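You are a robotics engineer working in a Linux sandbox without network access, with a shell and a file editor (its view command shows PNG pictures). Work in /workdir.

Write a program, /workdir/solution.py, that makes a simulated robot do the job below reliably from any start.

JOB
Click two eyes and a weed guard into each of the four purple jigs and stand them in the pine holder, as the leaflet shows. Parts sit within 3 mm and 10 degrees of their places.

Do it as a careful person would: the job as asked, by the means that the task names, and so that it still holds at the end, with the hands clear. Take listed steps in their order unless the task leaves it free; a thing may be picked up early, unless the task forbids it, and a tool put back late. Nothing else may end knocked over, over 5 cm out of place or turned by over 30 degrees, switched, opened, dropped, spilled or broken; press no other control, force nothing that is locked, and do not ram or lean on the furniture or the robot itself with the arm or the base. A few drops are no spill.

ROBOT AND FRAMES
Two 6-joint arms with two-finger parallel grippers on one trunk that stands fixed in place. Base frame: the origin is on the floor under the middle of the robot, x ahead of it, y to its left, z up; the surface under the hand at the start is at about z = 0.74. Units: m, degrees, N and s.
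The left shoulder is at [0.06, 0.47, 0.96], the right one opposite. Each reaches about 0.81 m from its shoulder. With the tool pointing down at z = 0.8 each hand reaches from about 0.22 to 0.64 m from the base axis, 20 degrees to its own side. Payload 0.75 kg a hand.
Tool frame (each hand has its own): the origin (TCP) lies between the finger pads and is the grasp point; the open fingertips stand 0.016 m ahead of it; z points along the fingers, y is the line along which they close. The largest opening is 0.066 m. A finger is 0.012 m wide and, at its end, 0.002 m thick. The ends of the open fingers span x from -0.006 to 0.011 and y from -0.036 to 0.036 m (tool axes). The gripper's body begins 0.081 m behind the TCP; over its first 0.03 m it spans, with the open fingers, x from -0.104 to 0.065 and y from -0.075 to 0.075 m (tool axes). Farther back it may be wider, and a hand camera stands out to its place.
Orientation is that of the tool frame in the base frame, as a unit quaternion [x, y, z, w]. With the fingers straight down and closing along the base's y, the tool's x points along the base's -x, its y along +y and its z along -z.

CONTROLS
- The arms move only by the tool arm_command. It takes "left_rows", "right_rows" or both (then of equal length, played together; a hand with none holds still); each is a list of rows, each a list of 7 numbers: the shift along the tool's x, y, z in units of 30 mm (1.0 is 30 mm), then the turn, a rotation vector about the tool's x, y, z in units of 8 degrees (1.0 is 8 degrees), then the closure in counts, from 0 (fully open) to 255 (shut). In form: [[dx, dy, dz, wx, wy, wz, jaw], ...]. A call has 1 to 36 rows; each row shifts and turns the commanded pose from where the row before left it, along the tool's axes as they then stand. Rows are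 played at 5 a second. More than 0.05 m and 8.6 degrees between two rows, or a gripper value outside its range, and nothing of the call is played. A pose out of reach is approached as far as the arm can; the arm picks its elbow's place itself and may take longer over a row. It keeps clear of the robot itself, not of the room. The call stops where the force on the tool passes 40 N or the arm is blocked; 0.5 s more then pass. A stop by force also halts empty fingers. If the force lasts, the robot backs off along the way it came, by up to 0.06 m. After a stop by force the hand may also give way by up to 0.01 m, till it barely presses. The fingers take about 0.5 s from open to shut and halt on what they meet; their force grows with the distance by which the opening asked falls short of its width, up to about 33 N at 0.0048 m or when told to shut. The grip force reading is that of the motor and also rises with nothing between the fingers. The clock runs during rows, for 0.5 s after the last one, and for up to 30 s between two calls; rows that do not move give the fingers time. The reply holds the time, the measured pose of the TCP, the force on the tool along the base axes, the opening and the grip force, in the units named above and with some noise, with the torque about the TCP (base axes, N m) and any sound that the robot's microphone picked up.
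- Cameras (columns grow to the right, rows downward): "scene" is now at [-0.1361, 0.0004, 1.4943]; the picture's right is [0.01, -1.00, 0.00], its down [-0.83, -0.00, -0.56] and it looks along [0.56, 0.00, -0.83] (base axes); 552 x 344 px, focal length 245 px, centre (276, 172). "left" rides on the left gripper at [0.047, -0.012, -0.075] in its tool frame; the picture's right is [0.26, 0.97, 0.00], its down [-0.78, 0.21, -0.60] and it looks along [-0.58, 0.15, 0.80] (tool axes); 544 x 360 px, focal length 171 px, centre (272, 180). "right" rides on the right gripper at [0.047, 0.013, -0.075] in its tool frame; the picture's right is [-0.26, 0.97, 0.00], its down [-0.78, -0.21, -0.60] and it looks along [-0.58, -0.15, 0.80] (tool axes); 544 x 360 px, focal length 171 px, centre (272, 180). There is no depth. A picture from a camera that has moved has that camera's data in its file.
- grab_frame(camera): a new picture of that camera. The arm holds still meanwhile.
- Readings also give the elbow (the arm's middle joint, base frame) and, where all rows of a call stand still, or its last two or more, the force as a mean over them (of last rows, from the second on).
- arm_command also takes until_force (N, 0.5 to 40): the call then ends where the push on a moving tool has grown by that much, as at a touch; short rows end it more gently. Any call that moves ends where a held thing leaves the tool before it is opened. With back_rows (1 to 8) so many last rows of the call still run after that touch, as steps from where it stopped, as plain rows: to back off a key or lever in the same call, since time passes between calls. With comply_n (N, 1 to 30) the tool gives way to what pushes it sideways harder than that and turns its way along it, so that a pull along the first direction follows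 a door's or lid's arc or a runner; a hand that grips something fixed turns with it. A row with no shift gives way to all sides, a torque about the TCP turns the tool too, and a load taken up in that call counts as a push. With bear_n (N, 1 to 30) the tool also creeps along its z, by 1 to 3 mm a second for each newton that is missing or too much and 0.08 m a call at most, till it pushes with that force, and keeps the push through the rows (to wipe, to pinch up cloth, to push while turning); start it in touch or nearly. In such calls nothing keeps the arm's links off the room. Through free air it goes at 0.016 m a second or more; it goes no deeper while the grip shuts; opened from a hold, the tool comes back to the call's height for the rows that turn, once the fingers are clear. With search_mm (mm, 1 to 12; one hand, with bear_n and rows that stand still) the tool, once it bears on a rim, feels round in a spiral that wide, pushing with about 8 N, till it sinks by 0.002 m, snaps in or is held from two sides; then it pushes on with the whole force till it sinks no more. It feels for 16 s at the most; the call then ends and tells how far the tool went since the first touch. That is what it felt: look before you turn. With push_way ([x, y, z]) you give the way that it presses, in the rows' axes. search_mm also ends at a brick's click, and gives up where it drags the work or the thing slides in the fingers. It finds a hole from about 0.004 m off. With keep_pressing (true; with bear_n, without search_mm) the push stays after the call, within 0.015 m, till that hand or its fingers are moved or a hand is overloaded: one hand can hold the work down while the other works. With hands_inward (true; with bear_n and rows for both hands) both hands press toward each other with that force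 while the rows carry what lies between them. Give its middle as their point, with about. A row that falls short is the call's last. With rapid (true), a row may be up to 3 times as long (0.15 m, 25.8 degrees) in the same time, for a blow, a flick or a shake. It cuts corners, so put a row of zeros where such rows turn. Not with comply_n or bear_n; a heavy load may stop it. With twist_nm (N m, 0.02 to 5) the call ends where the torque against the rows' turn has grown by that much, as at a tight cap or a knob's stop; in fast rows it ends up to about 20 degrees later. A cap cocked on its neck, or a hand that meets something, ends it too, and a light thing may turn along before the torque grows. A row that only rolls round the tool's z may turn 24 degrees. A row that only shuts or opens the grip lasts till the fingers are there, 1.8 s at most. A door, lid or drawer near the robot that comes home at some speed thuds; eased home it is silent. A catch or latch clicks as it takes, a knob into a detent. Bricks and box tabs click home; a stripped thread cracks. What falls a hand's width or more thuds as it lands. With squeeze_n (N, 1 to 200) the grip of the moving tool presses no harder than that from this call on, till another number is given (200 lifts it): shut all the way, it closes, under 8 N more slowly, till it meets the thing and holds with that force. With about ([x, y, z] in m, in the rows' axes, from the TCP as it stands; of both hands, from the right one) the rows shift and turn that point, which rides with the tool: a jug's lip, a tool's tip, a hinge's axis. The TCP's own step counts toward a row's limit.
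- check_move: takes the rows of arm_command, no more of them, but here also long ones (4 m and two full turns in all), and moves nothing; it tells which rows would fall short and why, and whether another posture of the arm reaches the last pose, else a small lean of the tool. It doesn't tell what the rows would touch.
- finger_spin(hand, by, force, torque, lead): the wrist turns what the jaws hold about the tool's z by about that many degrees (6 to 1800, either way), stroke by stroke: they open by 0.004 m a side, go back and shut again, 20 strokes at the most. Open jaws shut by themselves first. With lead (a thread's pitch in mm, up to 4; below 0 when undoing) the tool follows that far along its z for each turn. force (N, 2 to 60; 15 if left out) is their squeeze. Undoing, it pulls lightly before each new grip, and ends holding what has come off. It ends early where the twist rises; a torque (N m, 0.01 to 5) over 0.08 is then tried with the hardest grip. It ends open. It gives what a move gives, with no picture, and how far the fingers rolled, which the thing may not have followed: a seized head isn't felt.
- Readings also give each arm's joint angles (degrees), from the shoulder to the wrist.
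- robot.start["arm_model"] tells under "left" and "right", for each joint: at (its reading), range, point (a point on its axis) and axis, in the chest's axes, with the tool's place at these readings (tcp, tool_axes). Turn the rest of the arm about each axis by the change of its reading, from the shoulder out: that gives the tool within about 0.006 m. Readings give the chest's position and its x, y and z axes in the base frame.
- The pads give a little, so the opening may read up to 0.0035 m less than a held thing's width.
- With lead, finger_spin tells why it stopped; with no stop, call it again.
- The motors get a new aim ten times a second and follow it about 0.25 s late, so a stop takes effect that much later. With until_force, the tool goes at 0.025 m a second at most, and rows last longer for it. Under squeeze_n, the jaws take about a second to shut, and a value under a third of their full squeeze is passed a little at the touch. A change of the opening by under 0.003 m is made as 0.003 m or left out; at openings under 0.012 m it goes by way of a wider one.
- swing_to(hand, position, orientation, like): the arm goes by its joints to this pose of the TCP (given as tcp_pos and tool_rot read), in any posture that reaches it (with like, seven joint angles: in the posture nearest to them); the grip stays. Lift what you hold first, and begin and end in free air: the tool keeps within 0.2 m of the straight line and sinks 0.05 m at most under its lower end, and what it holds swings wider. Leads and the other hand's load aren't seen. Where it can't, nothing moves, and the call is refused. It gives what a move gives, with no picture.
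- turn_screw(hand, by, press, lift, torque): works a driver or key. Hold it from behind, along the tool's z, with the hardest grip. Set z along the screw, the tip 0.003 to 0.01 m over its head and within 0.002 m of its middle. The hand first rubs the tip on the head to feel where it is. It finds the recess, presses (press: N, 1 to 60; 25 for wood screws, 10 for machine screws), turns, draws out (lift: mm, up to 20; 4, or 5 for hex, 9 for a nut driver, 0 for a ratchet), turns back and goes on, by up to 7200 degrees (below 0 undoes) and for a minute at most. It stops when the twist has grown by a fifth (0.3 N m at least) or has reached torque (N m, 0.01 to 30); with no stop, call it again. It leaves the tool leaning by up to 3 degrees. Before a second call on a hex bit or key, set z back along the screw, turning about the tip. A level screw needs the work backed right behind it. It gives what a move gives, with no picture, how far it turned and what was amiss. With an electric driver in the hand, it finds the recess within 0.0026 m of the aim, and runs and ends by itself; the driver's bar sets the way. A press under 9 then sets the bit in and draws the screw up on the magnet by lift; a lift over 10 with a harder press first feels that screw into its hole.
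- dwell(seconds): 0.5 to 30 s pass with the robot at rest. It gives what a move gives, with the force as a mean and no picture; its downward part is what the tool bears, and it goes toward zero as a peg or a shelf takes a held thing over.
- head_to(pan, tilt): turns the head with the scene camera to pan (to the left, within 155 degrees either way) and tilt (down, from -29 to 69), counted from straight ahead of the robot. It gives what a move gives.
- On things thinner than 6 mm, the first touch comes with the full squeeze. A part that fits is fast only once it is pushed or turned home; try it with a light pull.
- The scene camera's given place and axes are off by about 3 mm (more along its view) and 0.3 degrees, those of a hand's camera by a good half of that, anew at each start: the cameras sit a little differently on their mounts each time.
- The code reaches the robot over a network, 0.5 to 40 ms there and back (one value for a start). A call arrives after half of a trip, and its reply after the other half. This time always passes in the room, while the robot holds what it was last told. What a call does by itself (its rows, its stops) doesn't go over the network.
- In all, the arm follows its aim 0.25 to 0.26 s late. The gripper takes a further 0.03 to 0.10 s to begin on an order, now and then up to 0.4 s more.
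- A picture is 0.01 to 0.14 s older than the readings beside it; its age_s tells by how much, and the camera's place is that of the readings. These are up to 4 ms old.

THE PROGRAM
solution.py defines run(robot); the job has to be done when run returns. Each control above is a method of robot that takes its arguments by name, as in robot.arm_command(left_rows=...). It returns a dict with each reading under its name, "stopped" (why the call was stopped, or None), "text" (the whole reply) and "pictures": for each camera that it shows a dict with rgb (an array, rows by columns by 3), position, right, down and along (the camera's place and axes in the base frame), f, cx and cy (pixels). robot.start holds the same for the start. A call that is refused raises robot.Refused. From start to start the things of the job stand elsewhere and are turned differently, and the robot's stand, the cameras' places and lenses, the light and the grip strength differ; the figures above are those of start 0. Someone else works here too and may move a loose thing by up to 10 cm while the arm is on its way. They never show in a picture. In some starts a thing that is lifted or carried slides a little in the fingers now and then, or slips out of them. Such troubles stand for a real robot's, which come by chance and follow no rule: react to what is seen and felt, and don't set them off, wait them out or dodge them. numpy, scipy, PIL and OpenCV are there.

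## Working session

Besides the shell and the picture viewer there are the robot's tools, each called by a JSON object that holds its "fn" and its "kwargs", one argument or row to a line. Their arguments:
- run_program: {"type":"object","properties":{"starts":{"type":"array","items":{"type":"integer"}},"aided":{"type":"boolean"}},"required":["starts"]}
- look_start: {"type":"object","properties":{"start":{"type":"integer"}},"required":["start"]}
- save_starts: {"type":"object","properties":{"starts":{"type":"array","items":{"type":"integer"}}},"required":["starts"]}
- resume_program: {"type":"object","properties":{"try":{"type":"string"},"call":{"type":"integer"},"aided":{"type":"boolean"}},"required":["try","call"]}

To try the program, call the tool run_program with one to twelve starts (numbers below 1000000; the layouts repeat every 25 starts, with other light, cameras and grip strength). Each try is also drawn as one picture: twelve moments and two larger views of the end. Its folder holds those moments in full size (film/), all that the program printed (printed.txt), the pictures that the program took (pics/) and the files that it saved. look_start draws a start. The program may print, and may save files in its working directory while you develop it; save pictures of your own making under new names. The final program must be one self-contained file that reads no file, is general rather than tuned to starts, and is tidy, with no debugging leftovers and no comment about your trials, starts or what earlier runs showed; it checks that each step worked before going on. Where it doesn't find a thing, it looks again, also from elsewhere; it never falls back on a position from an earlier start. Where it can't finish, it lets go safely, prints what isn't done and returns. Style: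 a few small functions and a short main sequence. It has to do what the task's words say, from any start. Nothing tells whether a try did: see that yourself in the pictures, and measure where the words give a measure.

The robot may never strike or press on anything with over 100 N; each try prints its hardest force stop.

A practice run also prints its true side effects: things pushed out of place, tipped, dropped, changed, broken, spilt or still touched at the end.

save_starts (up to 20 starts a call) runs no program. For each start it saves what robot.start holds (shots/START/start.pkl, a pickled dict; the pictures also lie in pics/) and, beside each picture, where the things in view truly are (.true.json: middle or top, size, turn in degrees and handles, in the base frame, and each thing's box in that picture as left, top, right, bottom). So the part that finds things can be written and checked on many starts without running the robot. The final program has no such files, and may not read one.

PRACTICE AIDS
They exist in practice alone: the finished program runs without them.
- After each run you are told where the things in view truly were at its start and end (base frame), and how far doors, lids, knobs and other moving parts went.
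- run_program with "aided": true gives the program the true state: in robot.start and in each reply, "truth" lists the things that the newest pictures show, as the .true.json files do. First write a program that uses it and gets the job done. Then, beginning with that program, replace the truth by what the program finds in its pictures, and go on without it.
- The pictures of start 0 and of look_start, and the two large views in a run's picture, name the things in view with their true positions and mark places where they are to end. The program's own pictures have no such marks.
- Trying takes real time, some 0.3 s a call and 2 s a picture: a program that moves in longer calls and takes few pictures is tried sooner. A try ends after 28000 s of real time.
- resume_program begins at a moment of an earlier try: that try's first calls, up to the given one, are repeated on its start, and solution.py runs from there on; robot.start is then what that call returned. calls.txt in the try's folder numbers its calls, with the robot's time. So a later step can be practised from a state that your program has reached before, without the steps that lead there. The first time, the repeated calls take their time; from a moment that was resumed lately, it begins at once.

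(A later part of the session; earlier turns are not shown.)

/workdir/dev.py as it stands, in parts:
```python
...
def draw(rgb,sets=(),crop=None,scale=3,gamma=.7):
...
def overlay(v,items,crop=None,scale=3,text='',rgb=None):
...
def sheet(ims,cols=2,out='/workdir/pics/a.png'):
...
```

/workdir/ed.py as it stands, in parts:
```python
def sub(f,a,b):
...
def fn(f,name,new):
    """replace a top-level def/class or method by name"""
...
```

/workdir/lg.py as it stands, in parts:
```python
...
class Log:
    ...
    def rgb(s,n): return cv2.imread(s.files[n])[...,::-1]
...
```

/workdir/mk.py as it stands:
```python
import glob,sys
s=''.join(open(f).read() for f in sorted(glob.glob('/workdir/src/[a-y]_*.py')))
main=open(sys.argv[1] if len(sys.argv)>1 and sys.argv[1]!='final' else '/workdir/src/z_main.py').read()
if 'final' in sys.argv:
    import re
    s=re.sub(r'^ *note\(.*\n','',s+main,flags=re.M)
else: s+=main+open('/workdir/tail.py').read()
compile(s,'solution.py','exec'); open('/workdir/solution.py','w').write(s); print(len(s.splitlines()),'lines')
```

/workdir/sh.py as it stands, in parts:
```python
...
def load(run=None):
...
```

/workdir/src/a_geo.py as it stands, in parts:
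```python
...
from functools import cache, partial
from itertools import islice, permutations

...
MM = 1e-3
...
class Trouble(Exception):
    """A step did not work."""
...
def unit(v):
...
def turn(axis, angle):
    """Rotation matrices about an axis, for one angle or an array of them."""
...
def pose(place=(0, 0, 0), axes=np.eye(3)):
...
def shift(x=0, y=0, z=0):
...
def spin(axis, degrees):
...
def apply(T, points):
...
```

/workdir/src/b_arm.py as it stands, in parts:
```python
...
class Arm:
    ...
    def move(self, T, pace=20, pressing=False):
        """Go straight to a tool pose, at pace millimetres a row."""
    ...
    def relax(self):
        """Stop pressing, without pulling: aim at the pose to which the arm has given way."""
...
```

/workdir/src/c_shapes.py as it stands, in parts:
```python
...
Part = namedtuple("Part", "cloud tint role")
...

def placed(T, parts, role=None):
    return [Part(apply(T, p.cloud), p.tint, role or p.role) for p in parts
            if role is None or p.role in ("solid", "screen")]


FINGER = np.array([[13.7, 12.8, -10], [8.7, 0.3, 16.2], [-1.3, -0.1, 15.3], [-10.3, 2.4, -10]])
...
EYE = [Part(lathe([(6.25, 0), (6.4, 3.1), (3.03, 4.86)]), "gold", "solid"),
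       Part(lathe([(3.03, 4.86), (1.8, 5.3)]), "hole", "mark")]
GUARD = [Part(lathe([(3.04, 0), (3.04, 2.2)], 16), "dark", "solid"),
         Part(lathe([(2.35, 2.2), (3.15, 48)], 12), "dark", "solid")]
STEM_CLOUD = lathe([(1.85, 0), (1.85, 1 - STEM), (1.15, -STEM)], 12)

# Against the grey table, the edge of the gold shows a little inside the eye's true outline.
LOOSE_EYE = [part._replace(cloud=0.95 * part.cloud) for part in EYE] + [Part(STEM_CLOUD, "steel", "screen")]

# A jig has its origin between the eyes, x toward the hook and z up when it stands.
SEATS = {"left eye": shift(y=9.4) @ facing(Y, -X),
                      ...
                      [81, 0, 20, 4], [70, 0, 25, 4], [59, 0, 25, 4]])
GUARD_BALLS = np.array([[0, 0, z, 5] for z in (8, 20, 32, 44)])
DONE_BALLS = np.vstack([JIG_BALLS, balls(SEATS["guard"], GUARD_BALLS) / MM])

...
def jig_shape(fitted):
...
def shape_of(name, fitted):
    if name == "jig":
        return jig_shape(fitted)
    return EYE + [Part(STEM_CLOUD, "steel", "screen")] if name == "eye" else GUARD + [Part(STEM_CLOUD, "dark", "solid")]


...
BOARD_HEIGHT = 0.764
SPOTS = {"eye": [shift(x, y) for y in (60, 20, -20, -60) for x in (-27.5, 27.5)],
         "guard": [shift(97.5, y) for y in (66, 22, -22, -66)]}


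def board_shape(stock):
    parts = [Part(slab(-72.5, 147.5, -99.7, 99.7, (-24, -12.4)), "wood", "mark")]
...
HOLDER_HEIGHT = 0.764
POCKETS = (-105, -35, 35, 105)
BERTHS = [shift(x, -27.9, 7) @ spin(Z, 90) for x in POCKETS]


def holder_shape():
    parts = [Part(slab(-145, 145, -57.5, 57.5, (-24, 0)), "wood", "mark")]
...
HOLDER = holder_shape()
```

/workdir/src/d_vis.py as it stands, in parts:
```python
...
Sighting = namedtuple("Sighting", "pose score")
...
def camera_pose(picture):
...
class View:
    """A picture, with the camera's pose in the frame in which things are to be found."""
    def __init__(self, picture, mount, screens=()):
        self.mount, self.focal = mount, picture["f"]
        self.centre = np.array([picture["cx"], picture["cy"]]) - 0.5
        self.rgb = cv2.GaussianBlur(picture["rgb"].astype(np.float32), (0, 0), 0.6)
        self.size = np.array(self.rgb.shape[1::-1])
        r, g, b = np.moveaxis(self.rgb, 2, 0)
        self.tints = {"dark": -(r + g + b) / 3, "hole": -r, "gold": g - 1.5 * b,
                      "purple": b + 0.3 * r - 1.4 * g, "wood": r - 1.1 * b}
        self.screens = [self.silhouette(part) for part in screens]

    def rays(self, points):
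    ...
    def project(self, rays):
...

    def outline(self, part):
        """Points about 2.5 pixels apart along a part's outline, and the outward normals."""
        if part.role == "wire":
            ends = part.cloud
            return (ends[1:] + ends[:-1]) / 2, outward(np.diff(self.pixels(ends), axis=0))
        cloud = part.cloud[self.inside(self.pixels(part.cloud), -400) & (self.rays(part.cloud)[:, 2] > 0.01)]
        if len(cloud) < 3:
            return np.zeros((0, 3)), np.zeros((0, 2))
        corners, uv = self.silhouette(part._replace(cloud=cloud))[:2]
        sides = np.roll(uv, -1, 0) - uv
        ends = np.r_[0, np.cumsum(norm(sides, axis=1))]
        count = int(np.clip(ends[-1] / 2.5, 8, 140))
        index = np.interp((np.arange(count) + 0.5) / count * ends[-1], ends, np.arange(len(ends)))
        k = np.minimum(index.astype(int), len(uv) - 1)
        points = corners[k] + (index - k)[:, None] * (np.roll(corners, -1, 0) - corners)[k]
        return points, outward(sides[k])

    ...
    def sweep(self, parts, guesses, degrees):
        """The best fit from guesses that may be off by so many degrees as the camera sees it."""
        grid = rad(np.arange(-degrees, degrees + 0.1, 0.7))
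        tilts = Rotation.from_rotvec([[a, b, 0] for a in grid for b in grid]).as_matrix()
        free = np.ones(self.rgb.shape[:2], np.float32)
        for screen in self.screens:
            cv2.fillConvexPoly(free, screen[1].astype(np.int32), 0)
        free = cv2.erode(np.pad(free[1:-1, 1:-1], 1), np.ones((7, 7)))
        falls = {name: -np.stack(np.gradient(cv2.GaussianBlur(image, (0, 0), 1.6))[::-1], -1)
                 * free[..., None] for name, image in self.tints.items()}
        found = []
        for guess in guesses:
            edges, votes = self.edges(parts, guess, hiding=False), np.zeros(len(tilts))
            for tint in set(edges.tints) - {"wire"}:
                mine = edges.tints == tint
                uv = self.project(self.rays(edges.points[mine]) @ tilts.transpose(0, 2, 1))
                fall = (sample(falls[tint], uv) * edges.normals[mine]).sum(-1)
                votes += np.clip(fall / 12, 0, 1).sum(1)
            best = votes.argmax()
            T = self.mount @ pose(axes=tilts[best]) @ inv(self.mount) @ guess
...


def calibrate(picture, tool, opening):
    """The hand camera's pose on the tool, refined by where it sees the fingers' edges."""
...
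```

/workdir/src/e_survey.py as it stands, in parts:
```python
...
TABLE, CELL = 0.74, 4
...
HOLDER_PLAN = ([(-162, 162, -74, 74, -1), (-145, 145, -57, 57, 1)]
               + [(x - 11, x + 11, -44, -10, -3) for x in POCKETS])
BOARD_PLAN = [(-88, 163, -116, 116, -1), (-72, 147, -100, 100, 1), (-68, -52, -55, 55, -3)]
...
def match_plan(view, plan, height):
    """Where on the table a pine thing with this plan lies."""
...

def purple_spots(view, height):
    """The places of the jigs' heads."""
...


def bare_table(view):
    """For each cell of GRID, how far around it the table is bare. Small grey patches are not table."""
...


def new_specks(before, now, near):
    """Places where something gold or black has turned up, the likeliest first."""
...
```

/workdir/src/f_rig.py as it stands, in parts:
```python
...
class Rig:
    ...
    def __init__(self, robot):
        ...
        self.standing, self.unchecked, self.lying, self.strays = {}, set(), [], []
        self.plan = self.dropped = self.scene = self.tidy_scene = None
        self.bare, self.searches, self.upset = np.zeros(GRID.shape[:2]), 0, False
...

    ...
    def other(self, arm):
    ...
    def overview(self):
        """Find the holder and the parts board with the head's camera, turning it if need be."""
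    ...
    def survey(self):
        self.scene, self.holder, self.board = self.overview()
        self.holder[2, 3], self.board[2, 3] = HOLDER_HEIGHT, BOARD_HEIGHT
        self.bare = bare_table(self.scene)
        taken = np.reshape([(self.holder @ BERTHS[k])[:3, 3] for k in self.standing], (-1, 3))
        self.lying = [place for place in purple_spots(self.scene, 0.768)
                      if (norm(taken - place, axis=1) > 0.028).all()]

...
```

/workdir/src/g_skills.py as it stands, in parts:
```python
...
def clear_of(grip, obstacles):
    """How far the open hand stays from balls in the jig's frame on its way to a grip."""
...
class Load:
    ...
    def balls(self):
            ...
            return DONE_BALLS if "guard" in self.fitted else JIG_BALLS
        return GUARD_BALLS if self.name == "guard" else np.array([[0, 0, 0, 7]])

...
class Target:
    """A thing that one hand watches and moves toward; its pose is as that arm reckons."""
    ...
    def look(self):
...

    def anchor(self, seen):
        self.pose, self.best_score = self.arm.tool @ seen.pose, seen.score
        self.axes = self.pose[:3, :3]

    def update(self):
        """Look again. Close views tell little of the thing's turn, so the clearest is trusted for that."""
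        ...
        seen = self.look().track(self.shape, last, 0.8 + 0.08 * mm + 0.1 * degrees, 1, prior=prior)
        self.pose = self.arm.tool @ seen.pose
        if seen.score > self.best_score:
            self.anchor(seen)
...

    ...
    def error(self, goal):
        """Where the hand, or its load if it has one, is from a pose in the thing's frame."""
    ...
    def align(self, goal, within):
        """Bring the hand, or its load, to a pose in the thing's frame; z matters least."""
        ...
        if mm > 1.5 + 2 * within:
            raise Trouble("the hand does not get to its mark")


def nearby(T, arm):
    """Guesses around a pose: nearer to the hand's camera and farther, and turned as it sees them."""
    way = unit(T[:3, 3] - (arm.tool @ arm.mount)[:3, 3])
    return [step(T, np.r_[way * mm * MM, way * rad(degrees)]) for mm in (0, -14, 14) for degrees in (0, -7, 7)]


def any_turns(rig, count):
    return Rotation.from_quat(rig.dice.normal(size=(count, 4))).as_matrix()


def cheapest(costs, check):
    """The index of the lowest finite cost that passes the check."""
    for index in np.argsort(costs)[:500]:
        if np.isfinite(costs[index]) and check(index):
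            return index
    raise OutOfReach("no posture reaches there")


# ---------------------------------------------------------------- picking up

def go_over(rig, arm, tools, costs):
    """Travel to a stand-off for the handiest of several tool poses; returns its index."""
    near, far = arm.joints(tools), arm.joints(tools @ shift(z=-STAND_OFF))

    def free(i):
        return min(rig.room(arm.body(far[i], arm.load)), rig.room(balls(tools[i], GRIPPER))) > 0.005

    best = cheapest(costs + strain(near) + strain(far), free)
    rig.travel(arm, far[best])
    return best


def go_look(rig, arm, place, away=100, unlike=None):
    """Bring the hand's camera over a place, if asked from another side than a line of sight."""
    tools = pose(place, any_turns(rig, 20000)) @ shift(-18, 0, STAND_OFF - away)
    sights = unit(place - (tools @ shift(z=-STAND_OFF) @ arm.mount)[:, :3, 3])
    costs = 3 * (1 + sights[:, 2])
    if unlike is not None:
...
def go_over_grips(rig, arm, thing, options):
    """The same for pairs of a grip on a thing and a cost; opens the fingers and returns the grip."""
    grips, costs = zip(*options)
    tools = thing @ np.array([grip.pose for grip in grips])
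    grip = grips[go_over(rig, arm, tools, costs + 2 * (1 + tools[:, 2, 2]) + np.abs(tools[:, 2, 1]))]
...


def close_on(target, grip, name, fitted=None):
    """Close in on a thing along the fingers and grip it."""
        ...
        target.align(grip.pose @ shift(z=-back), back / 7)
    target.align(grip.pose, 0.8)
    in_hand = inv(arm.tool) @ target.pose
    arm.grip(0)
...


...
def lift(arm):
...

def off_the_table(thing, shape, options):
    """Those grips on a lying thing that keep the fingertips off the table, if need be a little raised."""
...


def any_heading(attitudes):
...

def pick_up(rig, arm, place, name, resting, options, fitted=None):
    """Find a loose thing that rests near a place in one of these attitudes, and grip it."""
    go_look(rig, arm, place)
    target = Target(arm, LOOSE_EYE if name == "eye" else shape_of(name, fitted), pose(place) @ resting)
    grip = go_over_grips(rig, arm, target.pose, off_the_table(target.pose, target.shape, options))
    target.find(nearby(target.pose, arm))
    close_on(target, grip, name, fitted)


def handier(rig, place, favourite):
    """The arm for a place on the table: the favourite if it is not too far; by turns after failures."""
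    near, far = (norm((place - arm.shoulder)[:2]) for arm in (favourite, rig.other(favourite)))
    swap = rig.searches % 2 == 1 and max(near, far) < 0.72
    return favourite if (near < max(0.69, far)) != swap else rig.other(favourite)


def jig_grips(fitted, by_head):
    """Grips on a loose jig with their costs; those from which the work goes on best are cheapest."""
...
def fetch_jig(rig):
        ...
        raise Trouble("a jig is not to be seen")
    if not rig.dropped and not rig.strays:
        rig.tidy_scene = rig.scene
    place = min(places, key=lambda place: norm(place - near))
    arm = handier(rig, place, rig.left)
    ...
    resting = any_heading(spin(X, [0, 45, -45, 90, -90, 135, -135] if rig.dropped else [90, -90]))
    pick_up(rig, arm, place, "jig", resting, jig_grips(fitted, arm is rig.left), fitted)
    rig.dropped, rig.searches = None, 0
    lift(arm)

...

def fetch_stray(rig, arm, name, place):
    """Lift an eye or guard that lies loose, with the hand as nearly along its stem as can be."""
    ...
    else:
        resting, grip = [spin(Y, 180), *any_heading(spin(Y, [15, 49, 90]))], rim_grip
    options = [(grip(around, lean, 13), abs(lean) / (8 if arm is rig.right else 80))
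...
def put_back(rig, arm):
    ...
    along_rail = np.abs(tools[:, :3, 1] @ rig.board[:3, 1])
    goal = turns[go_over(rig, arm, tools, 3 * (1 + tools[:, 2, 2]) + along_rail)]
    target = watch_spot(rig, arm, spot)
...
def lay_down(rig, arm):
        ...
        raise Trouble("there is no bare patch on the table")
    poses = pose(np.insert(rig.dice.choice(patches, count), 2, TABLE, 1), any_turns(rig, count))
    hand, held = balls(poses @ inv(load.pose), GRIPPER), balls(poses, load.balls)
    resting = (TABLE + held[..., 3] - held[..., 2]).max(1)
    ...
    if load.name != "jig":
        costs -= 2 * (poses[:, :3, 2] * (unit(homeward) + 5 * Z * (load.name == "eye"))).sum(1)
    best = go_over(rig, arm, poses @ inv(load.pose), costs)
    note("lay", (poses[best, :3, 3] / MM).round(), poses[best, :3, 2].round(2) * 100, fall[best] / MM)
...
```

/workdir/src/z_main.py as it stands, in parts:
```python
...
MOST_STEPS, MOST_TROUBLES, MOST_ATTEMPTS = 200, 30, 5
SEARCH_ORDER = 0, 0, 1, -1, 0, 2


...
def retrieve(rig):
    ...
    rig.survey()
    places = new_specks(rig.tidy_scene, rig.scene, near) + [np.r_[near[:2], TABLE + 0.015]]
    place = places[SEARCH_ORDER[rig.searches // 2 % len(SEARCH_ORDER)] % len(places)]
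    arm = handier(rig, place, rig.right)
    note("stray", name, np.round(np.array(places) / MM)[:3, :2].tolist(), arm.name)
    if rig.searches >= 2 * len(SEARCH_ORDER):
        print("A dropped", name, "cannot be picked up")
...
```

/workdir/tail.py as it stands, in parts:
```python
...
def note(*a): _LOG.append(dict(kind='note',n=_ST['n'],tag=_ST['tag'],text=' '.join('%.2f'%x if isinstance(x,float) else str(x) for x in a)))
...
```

View /workdir/pics/a.png

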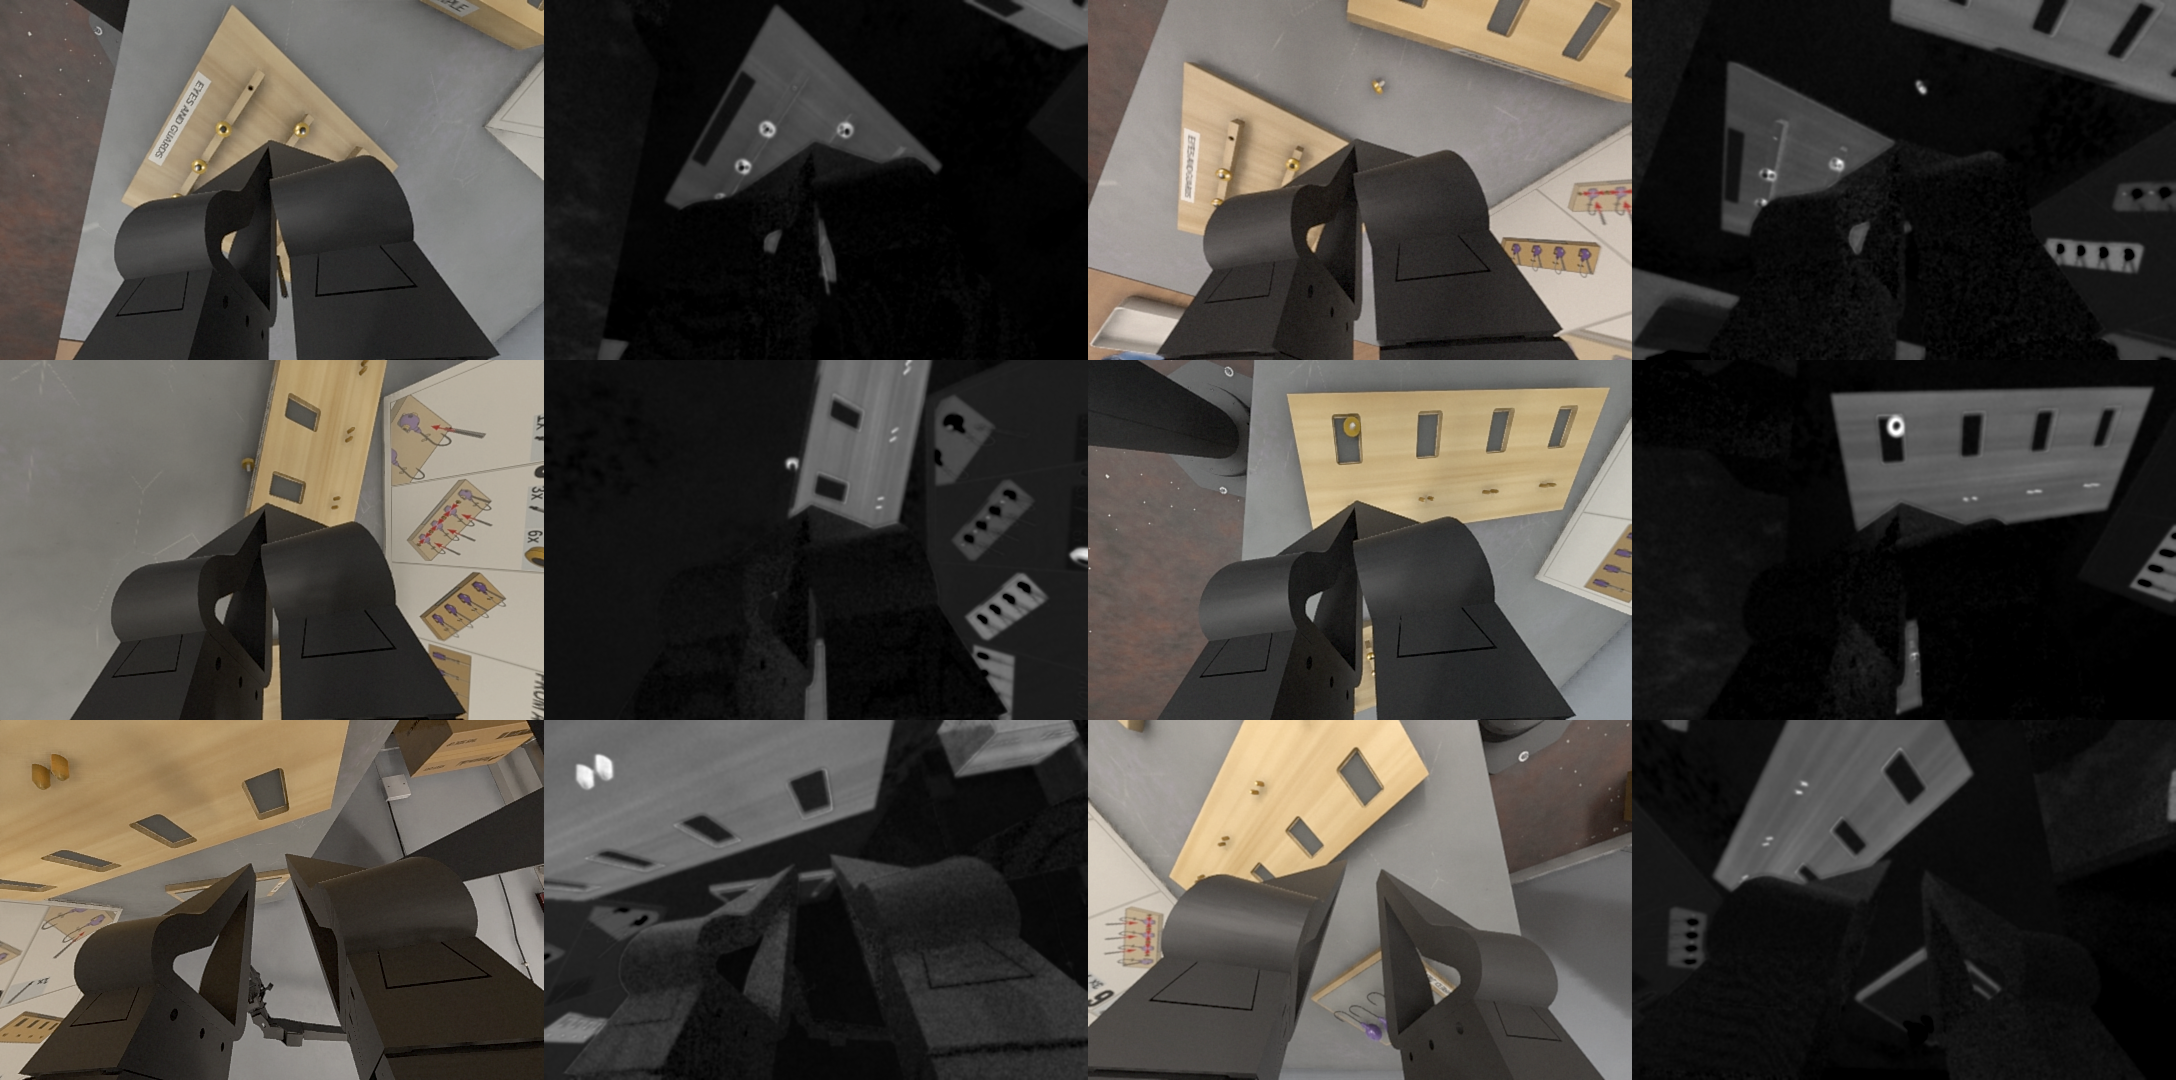

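```bash
cd /workdir; cp -r src old/src6; cat ed.py; cat > /tmp/e1.py <<'E'
import sys; sys.path.insert(0,'/workdir')
from ed import *
sub('c_shapes','''
# Against the grey table, the edge of the gold shows a little inside the eye's true outline.
LOOSE_EYE = [part._replace(cloud=0.95 * part.cloud) for part in EYE] + [Part(STEM_CLOUD, "steel", "screen")]
''','''LOOSE = {"eye": EYE + [Part(STEM_CLOUD, "steel", "solid")], "guard": GUARD + [Part(STEM_CLOUD, "dark", "solid")]}
''')
sub('c_shapes','''    return EYE + [Part(STEM_CLOUD, "steel", "screen")] if name == "eye" else GUARD + [Part(STEM_CLOUD, "dark", "solid")]
''','''    return EYE + [Part(STEM_CLOUD, "steel", "screen")] if name == "eye" else LOOSE[name]
''')
sub('c_shapes','''def placed(T''','''def paving(x0, x1, y0, y1, z):
    """Small balls that lie just under a level face."""
    xs, ys = (np.linspace(a + 2.5, b - 2.5, int((b - a) / 4)) for a, b in ((x0, x1), (y0, y1)))
    return np.array([[x, y, z - 2.5, 2.5] for x in xs for y in ys])


def placed(T''')
sub('c_shapes','''GUARD_BALLS = np.array([[0, 0, z, 5] for z in (8, 20, 32, 44)])
''','''EYE_BALLS = np.array([[0, 0, 0, 7]])
GUARD_BALLS = np.array([[0, 0, z, 5] for z in (8, 20, 32, 44)])
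''')
sub('c_shapes','''         "guard": [shift(97.5, y) for y in (66, 22, -22, -66)]}
''','''         "guard": [shift(97.5, y) for y in (66, 22, -22, -66)]}
BOARD_FACES = np.vstack([paving(-72.5, 147.5, -99.7, 99.7, -12.4),
                         *(paving(x - 4, x + 4, -76, 76, 0) for x in (-27.5, 27.5, 97.5))])
''')
sub('c_shapes','''BERTHS = [shift(x, -27.9, 7) @ spin(Z, 90) for x in POCKETS]
''','''BERTHS = [shift(x, -27.9, 7) @ spin(Z, 90) for x in POCKETS]
HOLDER_FACES = np.vstack([paving(-145, 145, -57.5, 57.5, z) for z in (0, -12)])
PIN_BALLS = np.array([[x + side, 26, 4, 4] for x in POCKETS for side in (-4.6, 4.6)])
''')
sub('d_vis','''"purple": b + 0.3 * r - 1.4 * g, "wood": r - 1.1 * b}''','''"steel": b,
                      "purple": b + 0.3 * r - 1.4 * g, "wood": r - 1.1 * b}''')
sub('d_vis','''"gold": g - 1.5 * b,
                      "steel": b,''','''"gold": g - 1.5 * b, "steel": b,''')
sub('d_vis','''        free = np.ones(self.rgb.shape[:2], np.float32)
        for screen in self.screens:
            cv2.fillConvexPoly(free, screen[1].astype(np.int32), 0)
        free = cv2.erode(np.pad(free[1:-1, 1:-1], 1), np.ones((7, 7)))
        falls = {name: -np.stack(np.gradient(cv2.GaussianBlur(image, (0, 0), 1.6))[::-1], -1)
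                 * free[..., None] for name, image in self.tints.items()}
''','''        falls = {name: -np.stack(np.gradient(cv2.GaussianBlur(image, (0, 0), 1.6))[::-1], -1)
                 * self.unhidden()[..., None] for name, image in self.tints.items()}
''')
sub('d_vis','''    def outline(self, part):''','''    def unhidden(self):
        """A mask of the pixels that are well clear of the screens."""
        mask = np.ones(self.rgb.shape[:2], np.float32)
        for screen in self.screens:
            cv2.fillConvexPoly(mask, screen[1].astype(np.int32), 0)
        return cv2.erode(np.pad(mask[1:-1, 1:-1], 1), np.ones((7, 7)))

    def outline(self, part):''')
sub('d_vis','''def calibrate(''','''def specks(view, name, known):
    """Sight lines to the plainest gold or black specks, apart from the known balls and the jigs."""
    r, g, b = np.moveaxis(view.rgb + 15, 2, 0)
    mask = view.unhidden() * (cv2.dilate((b + 0.3 * r) / g, np.ones((15, 15))) < 1.75)
    for ray, radius in zip(view.rays(known[:, :3]), known[:, 3]):
        if ray[2] > 0.02:
            cv2.circle(mask, view.project(ray).astype(int).tolist(), int(view.focal * radius / ray[2] + 4), 0, -1)
    shade = np.log(g / b if name == "eye" else 1 / g)
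    contrast = cv2.morphologyEx(shade, cv2.MORPH_TOPHAT, np.ones((23, 23)))
    mass = np.clip(contrast - 0.2, 0, 1) * np.clip(shade - np.median(shade[mask > 0]) - 0.4, 0, 0.6) * mask
    mass = cv2.GaussianBlur(mass, (0, 0), 4 if name == "eye" else 10)
    v, u = np.nonzero((mass == cv2.dilate(mass, np.ones((15, 15)))) & (mass > 0.005))
    uv = np.c_[u, v][np.argsort(-mass[v, u])[:4]]
    return unit(np.insert(uv - view.centre, 2, view.focal, 1) @ view.mount[:3, :3].T)


def calibrate(''')
s=open('/workdir/src/e_survey.py').read(); i=s.index('def new_specks'); open('/workdir/src/e_survey.py','w').write(s[:i])
sub('f_rig','''self.plan = self.dropped = self.scene = self.tidy_scene = None''','''self.plan = self.dropped = None''')
sub('f_rig','''        self.scene, self.holder, self.board = self.overview()''','''        view, self.holder, self.board = self.overview()''')
sub('f_rig','bare_table(self.scene)','bare_table(view)')
sub('f_rig','purple_spots(self.scene,','purple_spots(view,')
sub('g_skills','''np.array([[0, 0, 0, 7]])''','EYE_BALLS')
sub('g_skills','''    def anchor(self, seen):
        self.pose, self.best_score = self.arm.tool @ seen.pose, seen.score
        self.axes = self.pose[:3, :3]
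''','''    def accept(self, seen):
        self.pose = self.arm.tool @ seen.pose

    def anchor(self, seen):
        self.accept(seen)
        self.axes, self.best_score = self.pose[:3, :3], seen.score
''')
sub('g_skills','''        self.pose = self.arm.tool @ seen.pose
        if seen.score > self.best_score:''','''        self.accept(seen)
        if seen.score > self.best_score:''')
sub('g_skills','''            raise Trouble("the hand does not get to its mark")

''','''            raise Trouble("the hand does not get to its mark")

    def arrive(self, goal):
        self.align(goal, 0.8)


class Stray(Target):
    """A loose eye or guard. Its size tells little of how far away it is; what it lies on tells more."""

    def __init__(self, arm, name, attitudes):
        self.name, self.points = name, np.vstack([part.cloud for part in LOOSE[name]])
        super().__init__(arm, LOOSE[name], attitudes)

    def surroundings(self, view):
        """Balls of the holder's and the board's faces and of what stands on them, and the faces' heights."""
        rig, tool, places = self.arm.rig, self.arm.tool, []
        for shape, rough in (HOLDER, rig.holder), (board_shape(rig.stock), rig.board):
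            seen = view.sweep(shape, inv(tool) @ nearby(rough, self.arm), 10)
            places.append(seen.pose if seen.score > 0.45 else inv(tool) @ rough)
        holder, board = places
        faces = np.vstack([balls(holder, HOLDER_FACES), balls(board, BOARD_FACES)])
        heights = np.r_[HOLDER_HEIGHT + HOLDER_FACES[:, 2:].sum(1) * MM, BOARD_HEIGHT + BOARD_FACES[:, 2:].sum(1) * MM]
        things = [balls(holder, PIN_BALLS), *(balls(holder @ BERTHS[k], DONE_BALLS) for k in rig.standing)]
        for name, table in ("eye", EYE_BALLS), ("guard", GUARD_BALLS):
            things += [balls(board @ SPOTS[name][k], table) for k in rig.stock[name]]
        return faces, heights, np.vstack(things)

    def find(self, guesses, least_score=0.5):
        """Try the guesses' attitudes on each speck in sight."""
        view, tool, found = self.look(), self.arm.tool, []
        faces, heights, things = self.surroundings(view)
        camera = tool @ view.mount
        for sight in specks(view, self.name, things):
            beside = norm(np.cross(faces[:, :3] - view.mount[:3, 3], sight), axis=1)
            ground, sight = heights[beside < 3 * MM].max(initial=TABLE), tool[:3, :3] @ sight
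            if sight[2] < -0.45:
                place = camera[:3, 3] + sight * (ground + 0.004 - camera[2, 3]) / sight[2]
                centred = pose(place, np.array(guesses)[:, :3, :3]) @ pose(-self.points.mean(0))
                found.append((view.sweep(self.shape, inv(tool) @ centred, 4), ground))
        seen, self.ground = max(found, key=lambda f: f[0].score, default=(Sighting(None, 0), None))
        note("specks", [round(100 * f[0].score) for f in found], self.ground and self.ground / MM)
        if seen.score < min(least_score, 0.5):
            raise Trouble(f"the loose {self.name} is not in sight")
        self.anchor(seen)
        obstacles = np.vstack([faces[heights > self.ground + 0.003], things])
        obstacles = balls(inv(self.pose) @ tool, obstacles / MM)
        self.obstacles = obstacles[norm(obstacles[:, :3], axis=1) < 0.12]

    def accept(self, seen):
        """Slide the thing along the line of sight until it rests on its ground."""
        T, camera = self.arm.tool @ [seen.pose, self.arm.mount]
        sight = (T - camera)[:3, 3]
        self.pose = pose(sight * (self.ground - apply(T, self.points)[:, 2].min()) / sight[2]) @ T

    def arrive(self, goal):
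        """Set the fingertips down on the ground beside the thing; that tells how high the ground is."""
        for doubt in (8, 3):
            self.align(inv(self.pose) @ shift(z=doubt) @ self.pose @ goal, 1.2)
            self.arm.move(shift(z=-doubt) @ self.pose @ goal, pace=2, pressing=True)
            self.arm.relax()
            note("ground", (self.arm.tool - self.pose @ goal)[2, 3] / MM)
            self.ground += (self.arm.tool - self.pose @ goal)[2, 3]
            self.update()
            note("there", (self.error(goal)[:3] / MM).round(1))
            if norm(self.error(goal)[:3]) < 2 * MM:
                break

''')
sub('g_skills','''    target.align(grip.pose, 0.8)
    in_hand''','''    target.arrive(grip.pose)
    in_hand''')
fn('g_skills','off_the_table','''def overreach(thing, shape, grip):
    """How many millimetres the open fingertips lie below a thing's lowest point."""
    ground = apply(thing, np.vstack([part.cloud for part in shape]))[:, 2].min()
    tips = np.vstack([(FINGER[1:3] + [0, grip.opening / 2, 0]) * [1, side, 1] for side in (1, -1)])
    return (ground - apply(thing @ grip.pose, tips * MM)[:, 2].min()) / MM


def raised(thing, grip, mm):
    return grip._replace(pose=inv(thing) @ shift(z=mm) @ thing @ grip.pose)
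''')
s=open('/workdir/src/g_skills.py').read(); i=s.index('def pick_up'); j=s.index('def handier'); open('/workdir/src/g_skills.py','w').write(s[:i]+s[j:])
sub('g_skills','''    """The arm for a place on the table: the favourite if it is not too far; by turns after failures."""''','''    """The arm for a place on the table: the favourite if it is not too far, or after failures the other."""''')
sub('g_skills','rig.searches % 2 == 1','rig.searches % 3 == 2')
sub('g_skills','''    if not rig.dropped and not rig.strays:
        rig.tidy_scene = rig.scene
''','')
sub('g_skills','''    pick_up(rig, arm, place, "jig", resting, jig_grips(fitted, arm is rig.left), fitted)
''','''    go_look(rig, arm, place)
    target = Target(arm, jig_shape(fitted), pose(place) @ resting)
    options = [(raised(target.pose, grip, mm), cost + mm / 2) for grip, cost in jig_grips(fitted, arm is rig.left)
               for mm in [max(overreach(target.pose, target.shape, grip), 0)] if mm < 3]
    grip = go_over_grips(rig, arm, target.pose, options)
    target.find(nearby(target.pose, arm))
    close_on(target, grip, "jig", fitted)
''')
fn('g_skills','fetch_stray','''def stray_grips(target):
    """Grips on a loose part with the fingertips on the ground; the nearer to its stem's line the cheaper."""
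    arm, thing = target.arm, target.pose
    grip_at = rim_grip if target.name == "eye" else partial(guard_grip, pose())
    for around, lean in product(range(0, 360, 10), range(-180, 180, 4)):
        grip = grip_at(around, lean, 10)
        tool = thing @ grip.pose
        sight = unit((thing - tool @ arm.mount)[:3, 3])
        if abs(tool[2, 1]) < 0.1 and max(sight[2], tool[2, 2]) < -0.65:
            grip = raised(thing, grip, overreach(thing, target.shape, grip))
            room = clear_of(grip, target.obstacles) / MM
            if room > -4:
                yield grip, abs(lean) / 8 + max(3 - room, 0) + arm.rig.dice.uniform(0, 0.2 * arm.rig.searches)


def fetch_stray(rig, arm, name, place):
    """Look around a place for a loose eye or guard, look at it from close by, and lift it."""
    resting = any_heading([spin(Y, 90)]) if name == "guard" else [spin(Y, 180), *any_heading(spin(Y, [15, 49, 90, 115]))]
    rig.searches += 1
    arm.grip(50)
    for away in (130, 80):
        go_look(rig, arm, place, away)
        target = Stray(arm, name, resting)
        place = target.pose[:3, 3]
    rig.strays[0] = name, place
    grip = go_over_grips(rig, arm, target.pose, list(stray_grips(target)))
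    note("grip", np.degrees(np.arccos([target.pose[2, 2], -grip.pose[2, 2], -(target.pose @ grip.pose)[2, 2]])).round(), clear_of(grip, target.obstacles) / MM)
    target.find([target.pose])
    close_on(target, grip, name)
    rig.strays.pop(0)
    arm.load.attempts, rig.searches = 2, 0
    lift(arm)
''')
sub('g_skills','''    grips, costs = zip(*options)
''','''    if not options:
        raise Trouble("there is no room for the fingers")
    grips, costs = zip(*options)
''')
sub('a_geo','islice, permutations','islice, permutations, product')
sub('g_skills','3 * (1 + tools[:, 2, 2]) + along_rail','3 * (1 + tools[:, 2, 2] + along_rail)')
sub('g_skills','''    poses = pose(np.insert(rig.dice.choice(patches, count), 2, TABLE, 1), any_turns(rig, count))
''','''    hands = spin(Z, rig.dice.uniform(0, 360, count)) @ spin(Y, rig.dice.uniform(115, 245, count))
    poses = pose(np.insert(rig.dice.choice(patches, count), 2, TABLE, 1), (hands @ load.pose)[:, :3, :3])
''')
sub('g_skills','''        costs -= 2 * (poses[:, :3, 2] * (unit(homeward) + 5 * Z * (load.name == "eye"))).sum(1)
''','''        costs -= 2 * (poses[:, :3, 2] * unit(homeward)).sum(1)
    if load.name == "eye":
        costs += np.abs(np.degrees(np.arccos(poses[:, 2, 2])) - 45) / 4
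''')
sub('z_main','''SEARCH_ORDER = 0, 0, 1, -1, 0, 2
''','''SEARCH_OFFSETS = [mm * MM * turn(Z, 2.4 * k)[0] for k, mm in enumerate([0, 40, 40, 70, 70, 70, 0, 130, 130, 130, 200, 200, 200, 0])]
''')
sub('z_main','''    places = new_specks(rig.tidy_scene, rig.scene, near) + [np.r_[near[:2], TABLE + 0.015]]
    place = places[SEARCH_ORDER[rig.searches // 2 % len(SEARCH_ORDER)] % len(places)]
    arm = handier(rig, place, rig.right)
    note("stray", name, np.round(np.array(places) / MM)[:3, :2].tolist(), arm.name)
    if rig.searches >= 2 * len(SEARCH_ORDER):''','''    place = np.r_[near[:2], TABLE + 0.01] + SEARCH_OFFSETS[rig.searches % len(SEARCH_OFFSETS)]
    arm = handier(rig, place, rig.right)
    if rig.searches >= len(SEARCH_OFFSETS):''')
E
python /tmp/e1.py && python mk.py
```

```text
def sub(f,a,b):
    f='/workdir/src/'+f if not f.startswith('/') else f
    s=open(f).read(); assert s.count(a)==1,(f,a,s.count(a)); open(f,'w').write(s.replace(a,b))
def fn(f,name,new):
    """replace a top-level def/class or method by name"""
    import re
    f='/workdir/src/'+f; s=open(f).read()
    m=re.search(r'^( *)(def|class) '+name+r'\b.*?(?=\n\n+(?:(?!\1 )[ ]*[^ \n])|\Z)',s,flags=re.M|re.S); assert m,name
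    s=s[:m.start()]+new.strip('\n')+(s[m.end():] or '\n\n\n'); open(f,'w').write(s)Traceback (most recent call last):
  File "/tmp/e1.py", line 3, in <module>
    sub('c_shapes','''
    ~~~^^^^^^^^^^^^^^^
    # Against the grey table, the edge of the gold shows a little inside the eye's true outline.
    ^^^^^^^^^^^^^^^^^^^^^^^^^^^^^^^^^^^^^^^^^^^^^^^^^^^^^^^^^^^^^^^^^^^^^^^^^^^^^^^^^^^^^^^^^^^^
    LOOSE_EYE = [part._replace(cloud=0.95 * part.cloud) for part in EYE] + [Part(STEM_CLOUD, "steel", "screen")]
    ^^^^^^^^^^^^^^^^^^^^^^^^^^^^^^^^^^^^^^^^^^^^^^^^^^^^^^^^^^^^^^^^^^^^^^^^^^^^^^^^^^^^^^^^^^^^^^^^^^^^^^^^^^^^
    ''','''LOOSE = {"eye": EYE + [Part(STEM_CLOUD, "steel", "solid")], "guard": GUARD + [Part(STEM_CLOUD, "dark", "solid")]}
    ^^^^^^^^^^^^^^^^^^^^^^^^^^^^^^^^^^^^^^^^^^^^^^^^^^^^^^^^^^^^^^^^^^^^^^^^^^^^^^^^^^^^^^^^^^^^^^^^^^^^^^^^^^^^^^^^^^^^^^^^
    ''')
    ^^^^
  File "/workdir/ed.py", line 3, in sub
    s=open(f).read(); assert s.count(a)==1,(f,a,s.count(a)); open(f,'w').write(s.replace(a,b))
      ~~~~^^^
FileNotFoundError: [Errno 2] No such file or directory: '/workdir/src/c_shapes'
```

```bash
cd /workdir; sed -i -E "s/(sub|fn)\('([a-z]_[a-z]+)'/\1('\2.py'/" /tmp/e1.py; python /tmp/e1.py && python mk.py; cat > /tmp/t6.py <<'E'
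# offline test of the stray finder on logged first looks
import sys; sys.path.insert(0,'/workdir')
from lg import *
from stray import things
from types import SimpleNamespace as NS
def note(*a): globals().__setitem__('NOTE',a)
import dev; dev.note=note
ims=[]
for r in ['105','106','107','108','109','112','113','115','117','118']:
    l=Log('031_start'+r)
    ss=[]; new=False
    for e in l.log:
        if e['kind']=='note' and e['text']=='begin': new='stray' in e['tag']
        if e['kind']=='search' and new: ss.append(e); new=False
    for e in ss[:3]:
        n=max(k for k,c in l.calls.items() if k<e['n'] and c['control']=='grab_frame' and 'scene' in l.files[k])
        p=dict(l.calls[n]['pic'],rgb=l.rgb(n)); v=View(p,camera_pose(p))
        H,B=match_plan(v,HOLDER_PLAN,.758).pose,match_plan(v,BOARD_PLAN,.75).pose; H[2,3]=B[2,3]=.764
        rig=NS(holder=H,board=B,standing={},stock=dict(eye=set(range(1,8)),guard=set(range(4))))
        view=l.view(e); arm=NS(rig=rig,tool=e['tool'],mount=e['mount'],load=None,look=lambda:view)
        t0=time.time()
        try:
            t=Stray(arm,'eye',[spin(Y,180),*any_heading(spin(Y,[15,49,90,115]))])
            eyes=[x for x in things(l.calls[e['n']]) if x['name']=='stem eye']; x=min(eyes,key=lambda x:norm(x['centre']-t.pose[:3,3])) if eyes else {}
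            print(r,e['n'],NOTE[1:],(t.pose[:3,3]*1e3).round(),'tilt %.0f'%np.degrees(np.arccos(t.pose[2,2])),x.get('centre'),x.get('tilt'),'%.1fs'%(time.time()-t0))
            T=inv(e['tool'])@t.pose
            ims.append(overlay(view,[(t.shape,T)],around(view,T,60,45),4,'%s %d %.2f'%(r,e['n'],t.best_score),l.rgb(e['n'])))
        except Trouble as x: print(r,e['n'],NOTE[1:],x,[(x['centre'],x['tilt']) for x in things(l.calls[e['n']]) if x['name']=='stem eye' and x['tilt']>20])
sheet(ims,6)
E
python /tmp/t6.py
```

```text
1759 lines
105 65 ([72], np.float64(740.0)) [532. -31. 745.] tilt 175 [0.533, -0.023, 0.745] 180 0.8s
105 134 ([70], np.float64(740.0)) [551. -23. 745.] tilt 174 None None 0.8s
105 166 ([], None) the loose eye is not in sight [([0.546, -0.028, 0.745], 180)]
106 50 ([83], np.float64(740.0)) [478.  14. 745.] tilt 53 [0.477, 0.013, 0.744] 49 0.8s
106 98 ([], None) the loose eye is not in sight []
106 106 ([], None) the loose eye is not in sight []
107 71 ([73, 53], np.float64(740.0)) [415.  40. 745.] tilt 176 None None 1.0s
107 113 ([79], np.float64(740.0)) [413.  47. 746.] tilt 172 None None 0.8s
107 180 ([83, 54], np.float64(740.0)) [416.  77. 745.] tilt 175 None None 1.0s
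108 57 ([83], np.float64(740.0)) [432.  28. 745.] tilt 173 [0.435, 0.027, 0.745] 180 0.9s
108 86 ([73], np.float64(740.0)) [ 437. -373.  747.] tilt 113 [0.434, -0.365, 0.746] 90 0.9s
108 110 ([83], np.float64(740.0)) [ 429. -364.  745.] tilt 176 [0.424, -0.357, 0.745] 180 0.9s
109 51 ([], None) the loose eye is not in sight []
109 89 ([], None) the loose eye is not in sight []
109 128 ([], None) the loose eye is not in sight [([0.414, 0.029, 0.764], 49)]
112 61 ([67], np.float64(740.0)) [432. -84. 747.] tilt 110 [0.43, -0.091, 0.746] 90 1.0s
112 120 ([], None) the loose eye is not in sight [([0.43, -0.091, 0.746], 90)]
112 182 ([], None) the loose eye is not in sight [([0.435, -0.092, 0.746], 90)]
113 57 ([84], np.float64(740.0)) [375.  15. 745.] tilt 173 [0.375, -0.002, 0.745] 180 0.9s
113 96 ([70], np.float64(740.0)) [ 428. -471.  747.] tilt 116 [0.422, -0.477, 0.746] 90 0.9s
113 117 ([71, 79], np.float64(764.0)) [ 436. -279.  770.] tilt 10 [0.43, -0.282, 0.763] 0 1.0s
115 52 ([79], np.float64(740.0)) [514.  14. 747.] tilt 117 [0.514, 0.02, 0.747] 108 0.8s
115 67 ([], None) the loose eye is not in sight []
115 73 ([], None) the loose eye is not in sight []
117 55 ([82], np.float64(740.0)) [ 460. -115.  745.] tilt 176 [0.459, -0.108, 0.745] 180 0.9s
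117 87 ([], None) the loose eye is not in sight []
117 123 ([81], np.float64(740.0)) [ 450. -131.  745.] tilt 178 [0.459, -0.115, 0.745] 180 0.9s
118 50 ([69, 63], np.float64(764.0)) [413.  29. 769.] tilt 175 [0.414, 0.025, 0.765] 180 1.1s
118 81 ([70], np.float64(764.0)) [413.  23. 769.] tilt 177 [0.414, 0.025, 0.765] 180 0.8s
118 146 ([79], np.float64(764.0)) [413.  18. 769.] tilt 176 [0.414, 0.016, 0.765] 180 1.0s
```

View /workdir/pics/a.png

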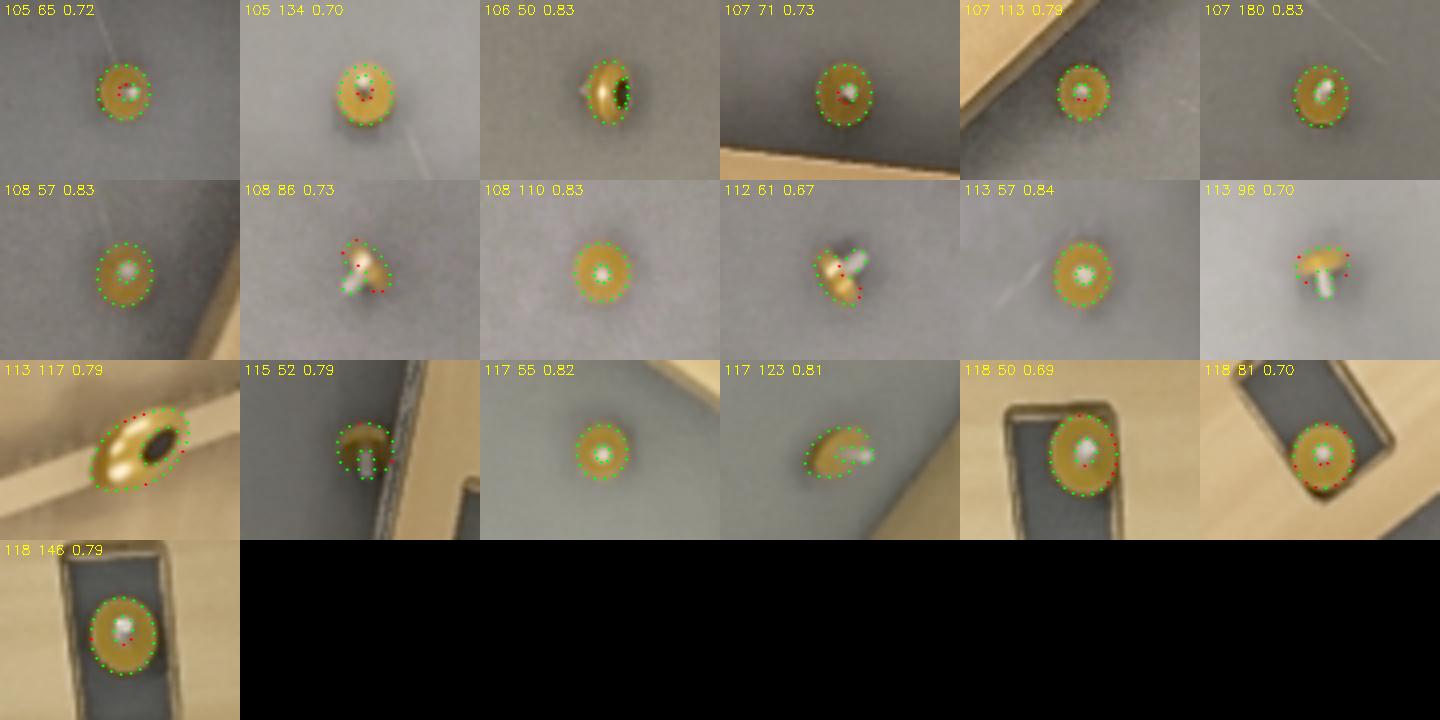

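```bash
cd /workdir; cat > /tmp/e2.py <<'E'
import sys; sys.path.insert(0,'/workdir')
from ed import *
sub('g_skills.py','[15, 49, 90, 115]','[15, 49, 90]')
sub('d_vis.py','int(view.focal * radius / ray[2] + 4), 0, -1)','int(view.focal * radius * norm(ray) / ray[2] ** 2 + 4), 0, -1)')
fn('g_skills.py','surroundings','''    def surroundings(self, view):
        """Balls of the holder's and the board's faces, the faces' heights, and balls of what stands on them."""
        rig, tool, faces, heights, things = self.arm.rig, self.arm.tool, [], [], []
        stock = [balls(SPOTS[name][k], table) for name, table in (("eye", EYE_BALLS), ("guard", GUARD_BALLS))
                 for k in rig.stock[name]]
        jigs = [balls(BERTHS[k], DONE_BALLS) for k in rig.standing]
        for rough, shape, paved, fittings in ((rig.holder, HOLDER, HOLDER_FACES, [PIN_BALLS * MM, *jigs]),
                                              (rig.board, board_shape(rig.stock), BOARD_FACES, stock)):
            seen = view.sweep(shape, inv(tool) @ nearby(rough, self.arm), 10)
            T, doubt = (seen.pose, 0) if seen.score > 0.45 else (inv(tool) @ rough, 15)
            faces.append(balls(T, paved))
            heights.append(rough[2, 3] + paved[:, 2:].sum(1) * MM)
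            things += [balls(T, table / MM + [0, 0, 0, doubt]) for table in fittings]
        return np.vstack(faces), np.concatenate(heights), np.vstack(things)
''')
sub('g_skills.py','''                found.append((view.sweep(self.shape, inv(tool) @ centred, 4), ground))
        seen, self.ground = max(found, key=lambda f: f[0].score, default=(Sighting(None, 0), None))
        note("specks", [round(100 * f[0].score) for f in found], self.ground and self.ground / MM)
        if seen.score < min(least_score, 0.5):
            raise Trouble(f"the loose {self.name} is not in sight")
''','''                seen = view.sweep(self.shape, inv(tool) @ centred, 4)
                note("speck", seen.score, (place / MM).round())
                if seen.score > min(least_score, 0.55):
                    found.append((seen.score - norm(place - guesses[0][:3, 3]), ground, seen))
        if not found:
            raise Trouble(f"the loose {self.name} is not in sight")
        _, self.ground, seen = max(found, key=lambda f: f[0])
''')
sub('g_skills.py','''def find(self, guesses, least_score=0.5):
        """Try the guesses' attitudes on each speck in sight."""''','''def find(self, guesses, least_score=0.55):
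        """Try the guesses' attitudes on each speck in sight; near ones are the likelier."""''')
sub('g_skills.py','''    def __init__(self, arm, name, attitudes):''','''    def __init__(self, arm, name, guesses):''')
sub('g_skills.py','''LOOSE[name], attitudes)''','''LOOSE[name], guesses)''')
sub('g_skills.py','''Stray(arm, name, resting)''','''Stray(arm, name, pose(place) @ resting)''')
E
python /tmp/e2.py; sed -i "s/t=Stray(arm,'eye',\[spin(Y,180),\*any_heading(spin(Y,\[15,49,90,115\]))\])/t=Stray(arm,'eye',e['tool']@e['T0'])/; s/NOTE\[1:\]/''/g" /tmp/t6.py; cat >> /tmp/t6.py <<'E'
ims=[]
for r,n in (('105',166),('109',128),('112',120),('112',182)):
    l=Log('031_start'+r); ims.append(draw(l.rgb(n),scale=1))
sheet(ims,2)
E
python /tmp/t6.py | grep -v 'tilt 17'
```

```text
105 166  the loose eye is not in sight [([0.546, -0.028, 0.745], 180)]
106 50  [478.  14. 745.] tilt 53 [0.477, 0.013, 0.744] 49 0.8s
106 98  the loose eye is not in sight []
106 106  the loose eye is not in sight []
108 86  [ 437. -373.  746.] tilt 88 [0.434, -0.365, 0.746] 90 0.9s
109 51  the loose eye is not in sight []
109 89  the loose eye is not in sight []
109 128  the loose eye is not in sight [([0.414, 0.029, 0.764], 49)]
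112 61  [432. -84. 747.] tilt 97 [0.43, -0.091, 0.746] 90 0.9s
112 120  the loose eye is not in sight [([0.43, -0.091, 0.746], 90)]
112 182  the loose eye is not in sight [([0.435, -0.092, 0.746], 90)]
113 96  [ 427. -471.  747.] tilt 93 [0.422, -0.477, 0.746] 90 0.8s
113 117  [ 429. -474.  747.] tilt 95 [0.422, -0.477, 0.746] 90 0.8s
115 52  [514.  15. 747.] tilt 95 [0.514, 0.02, 0.747] 108 0.8s
115 67  the loose eye is not in sight []
115 73  the loose eye is not in sight []
117 87  the loose eye is not in sight []
```

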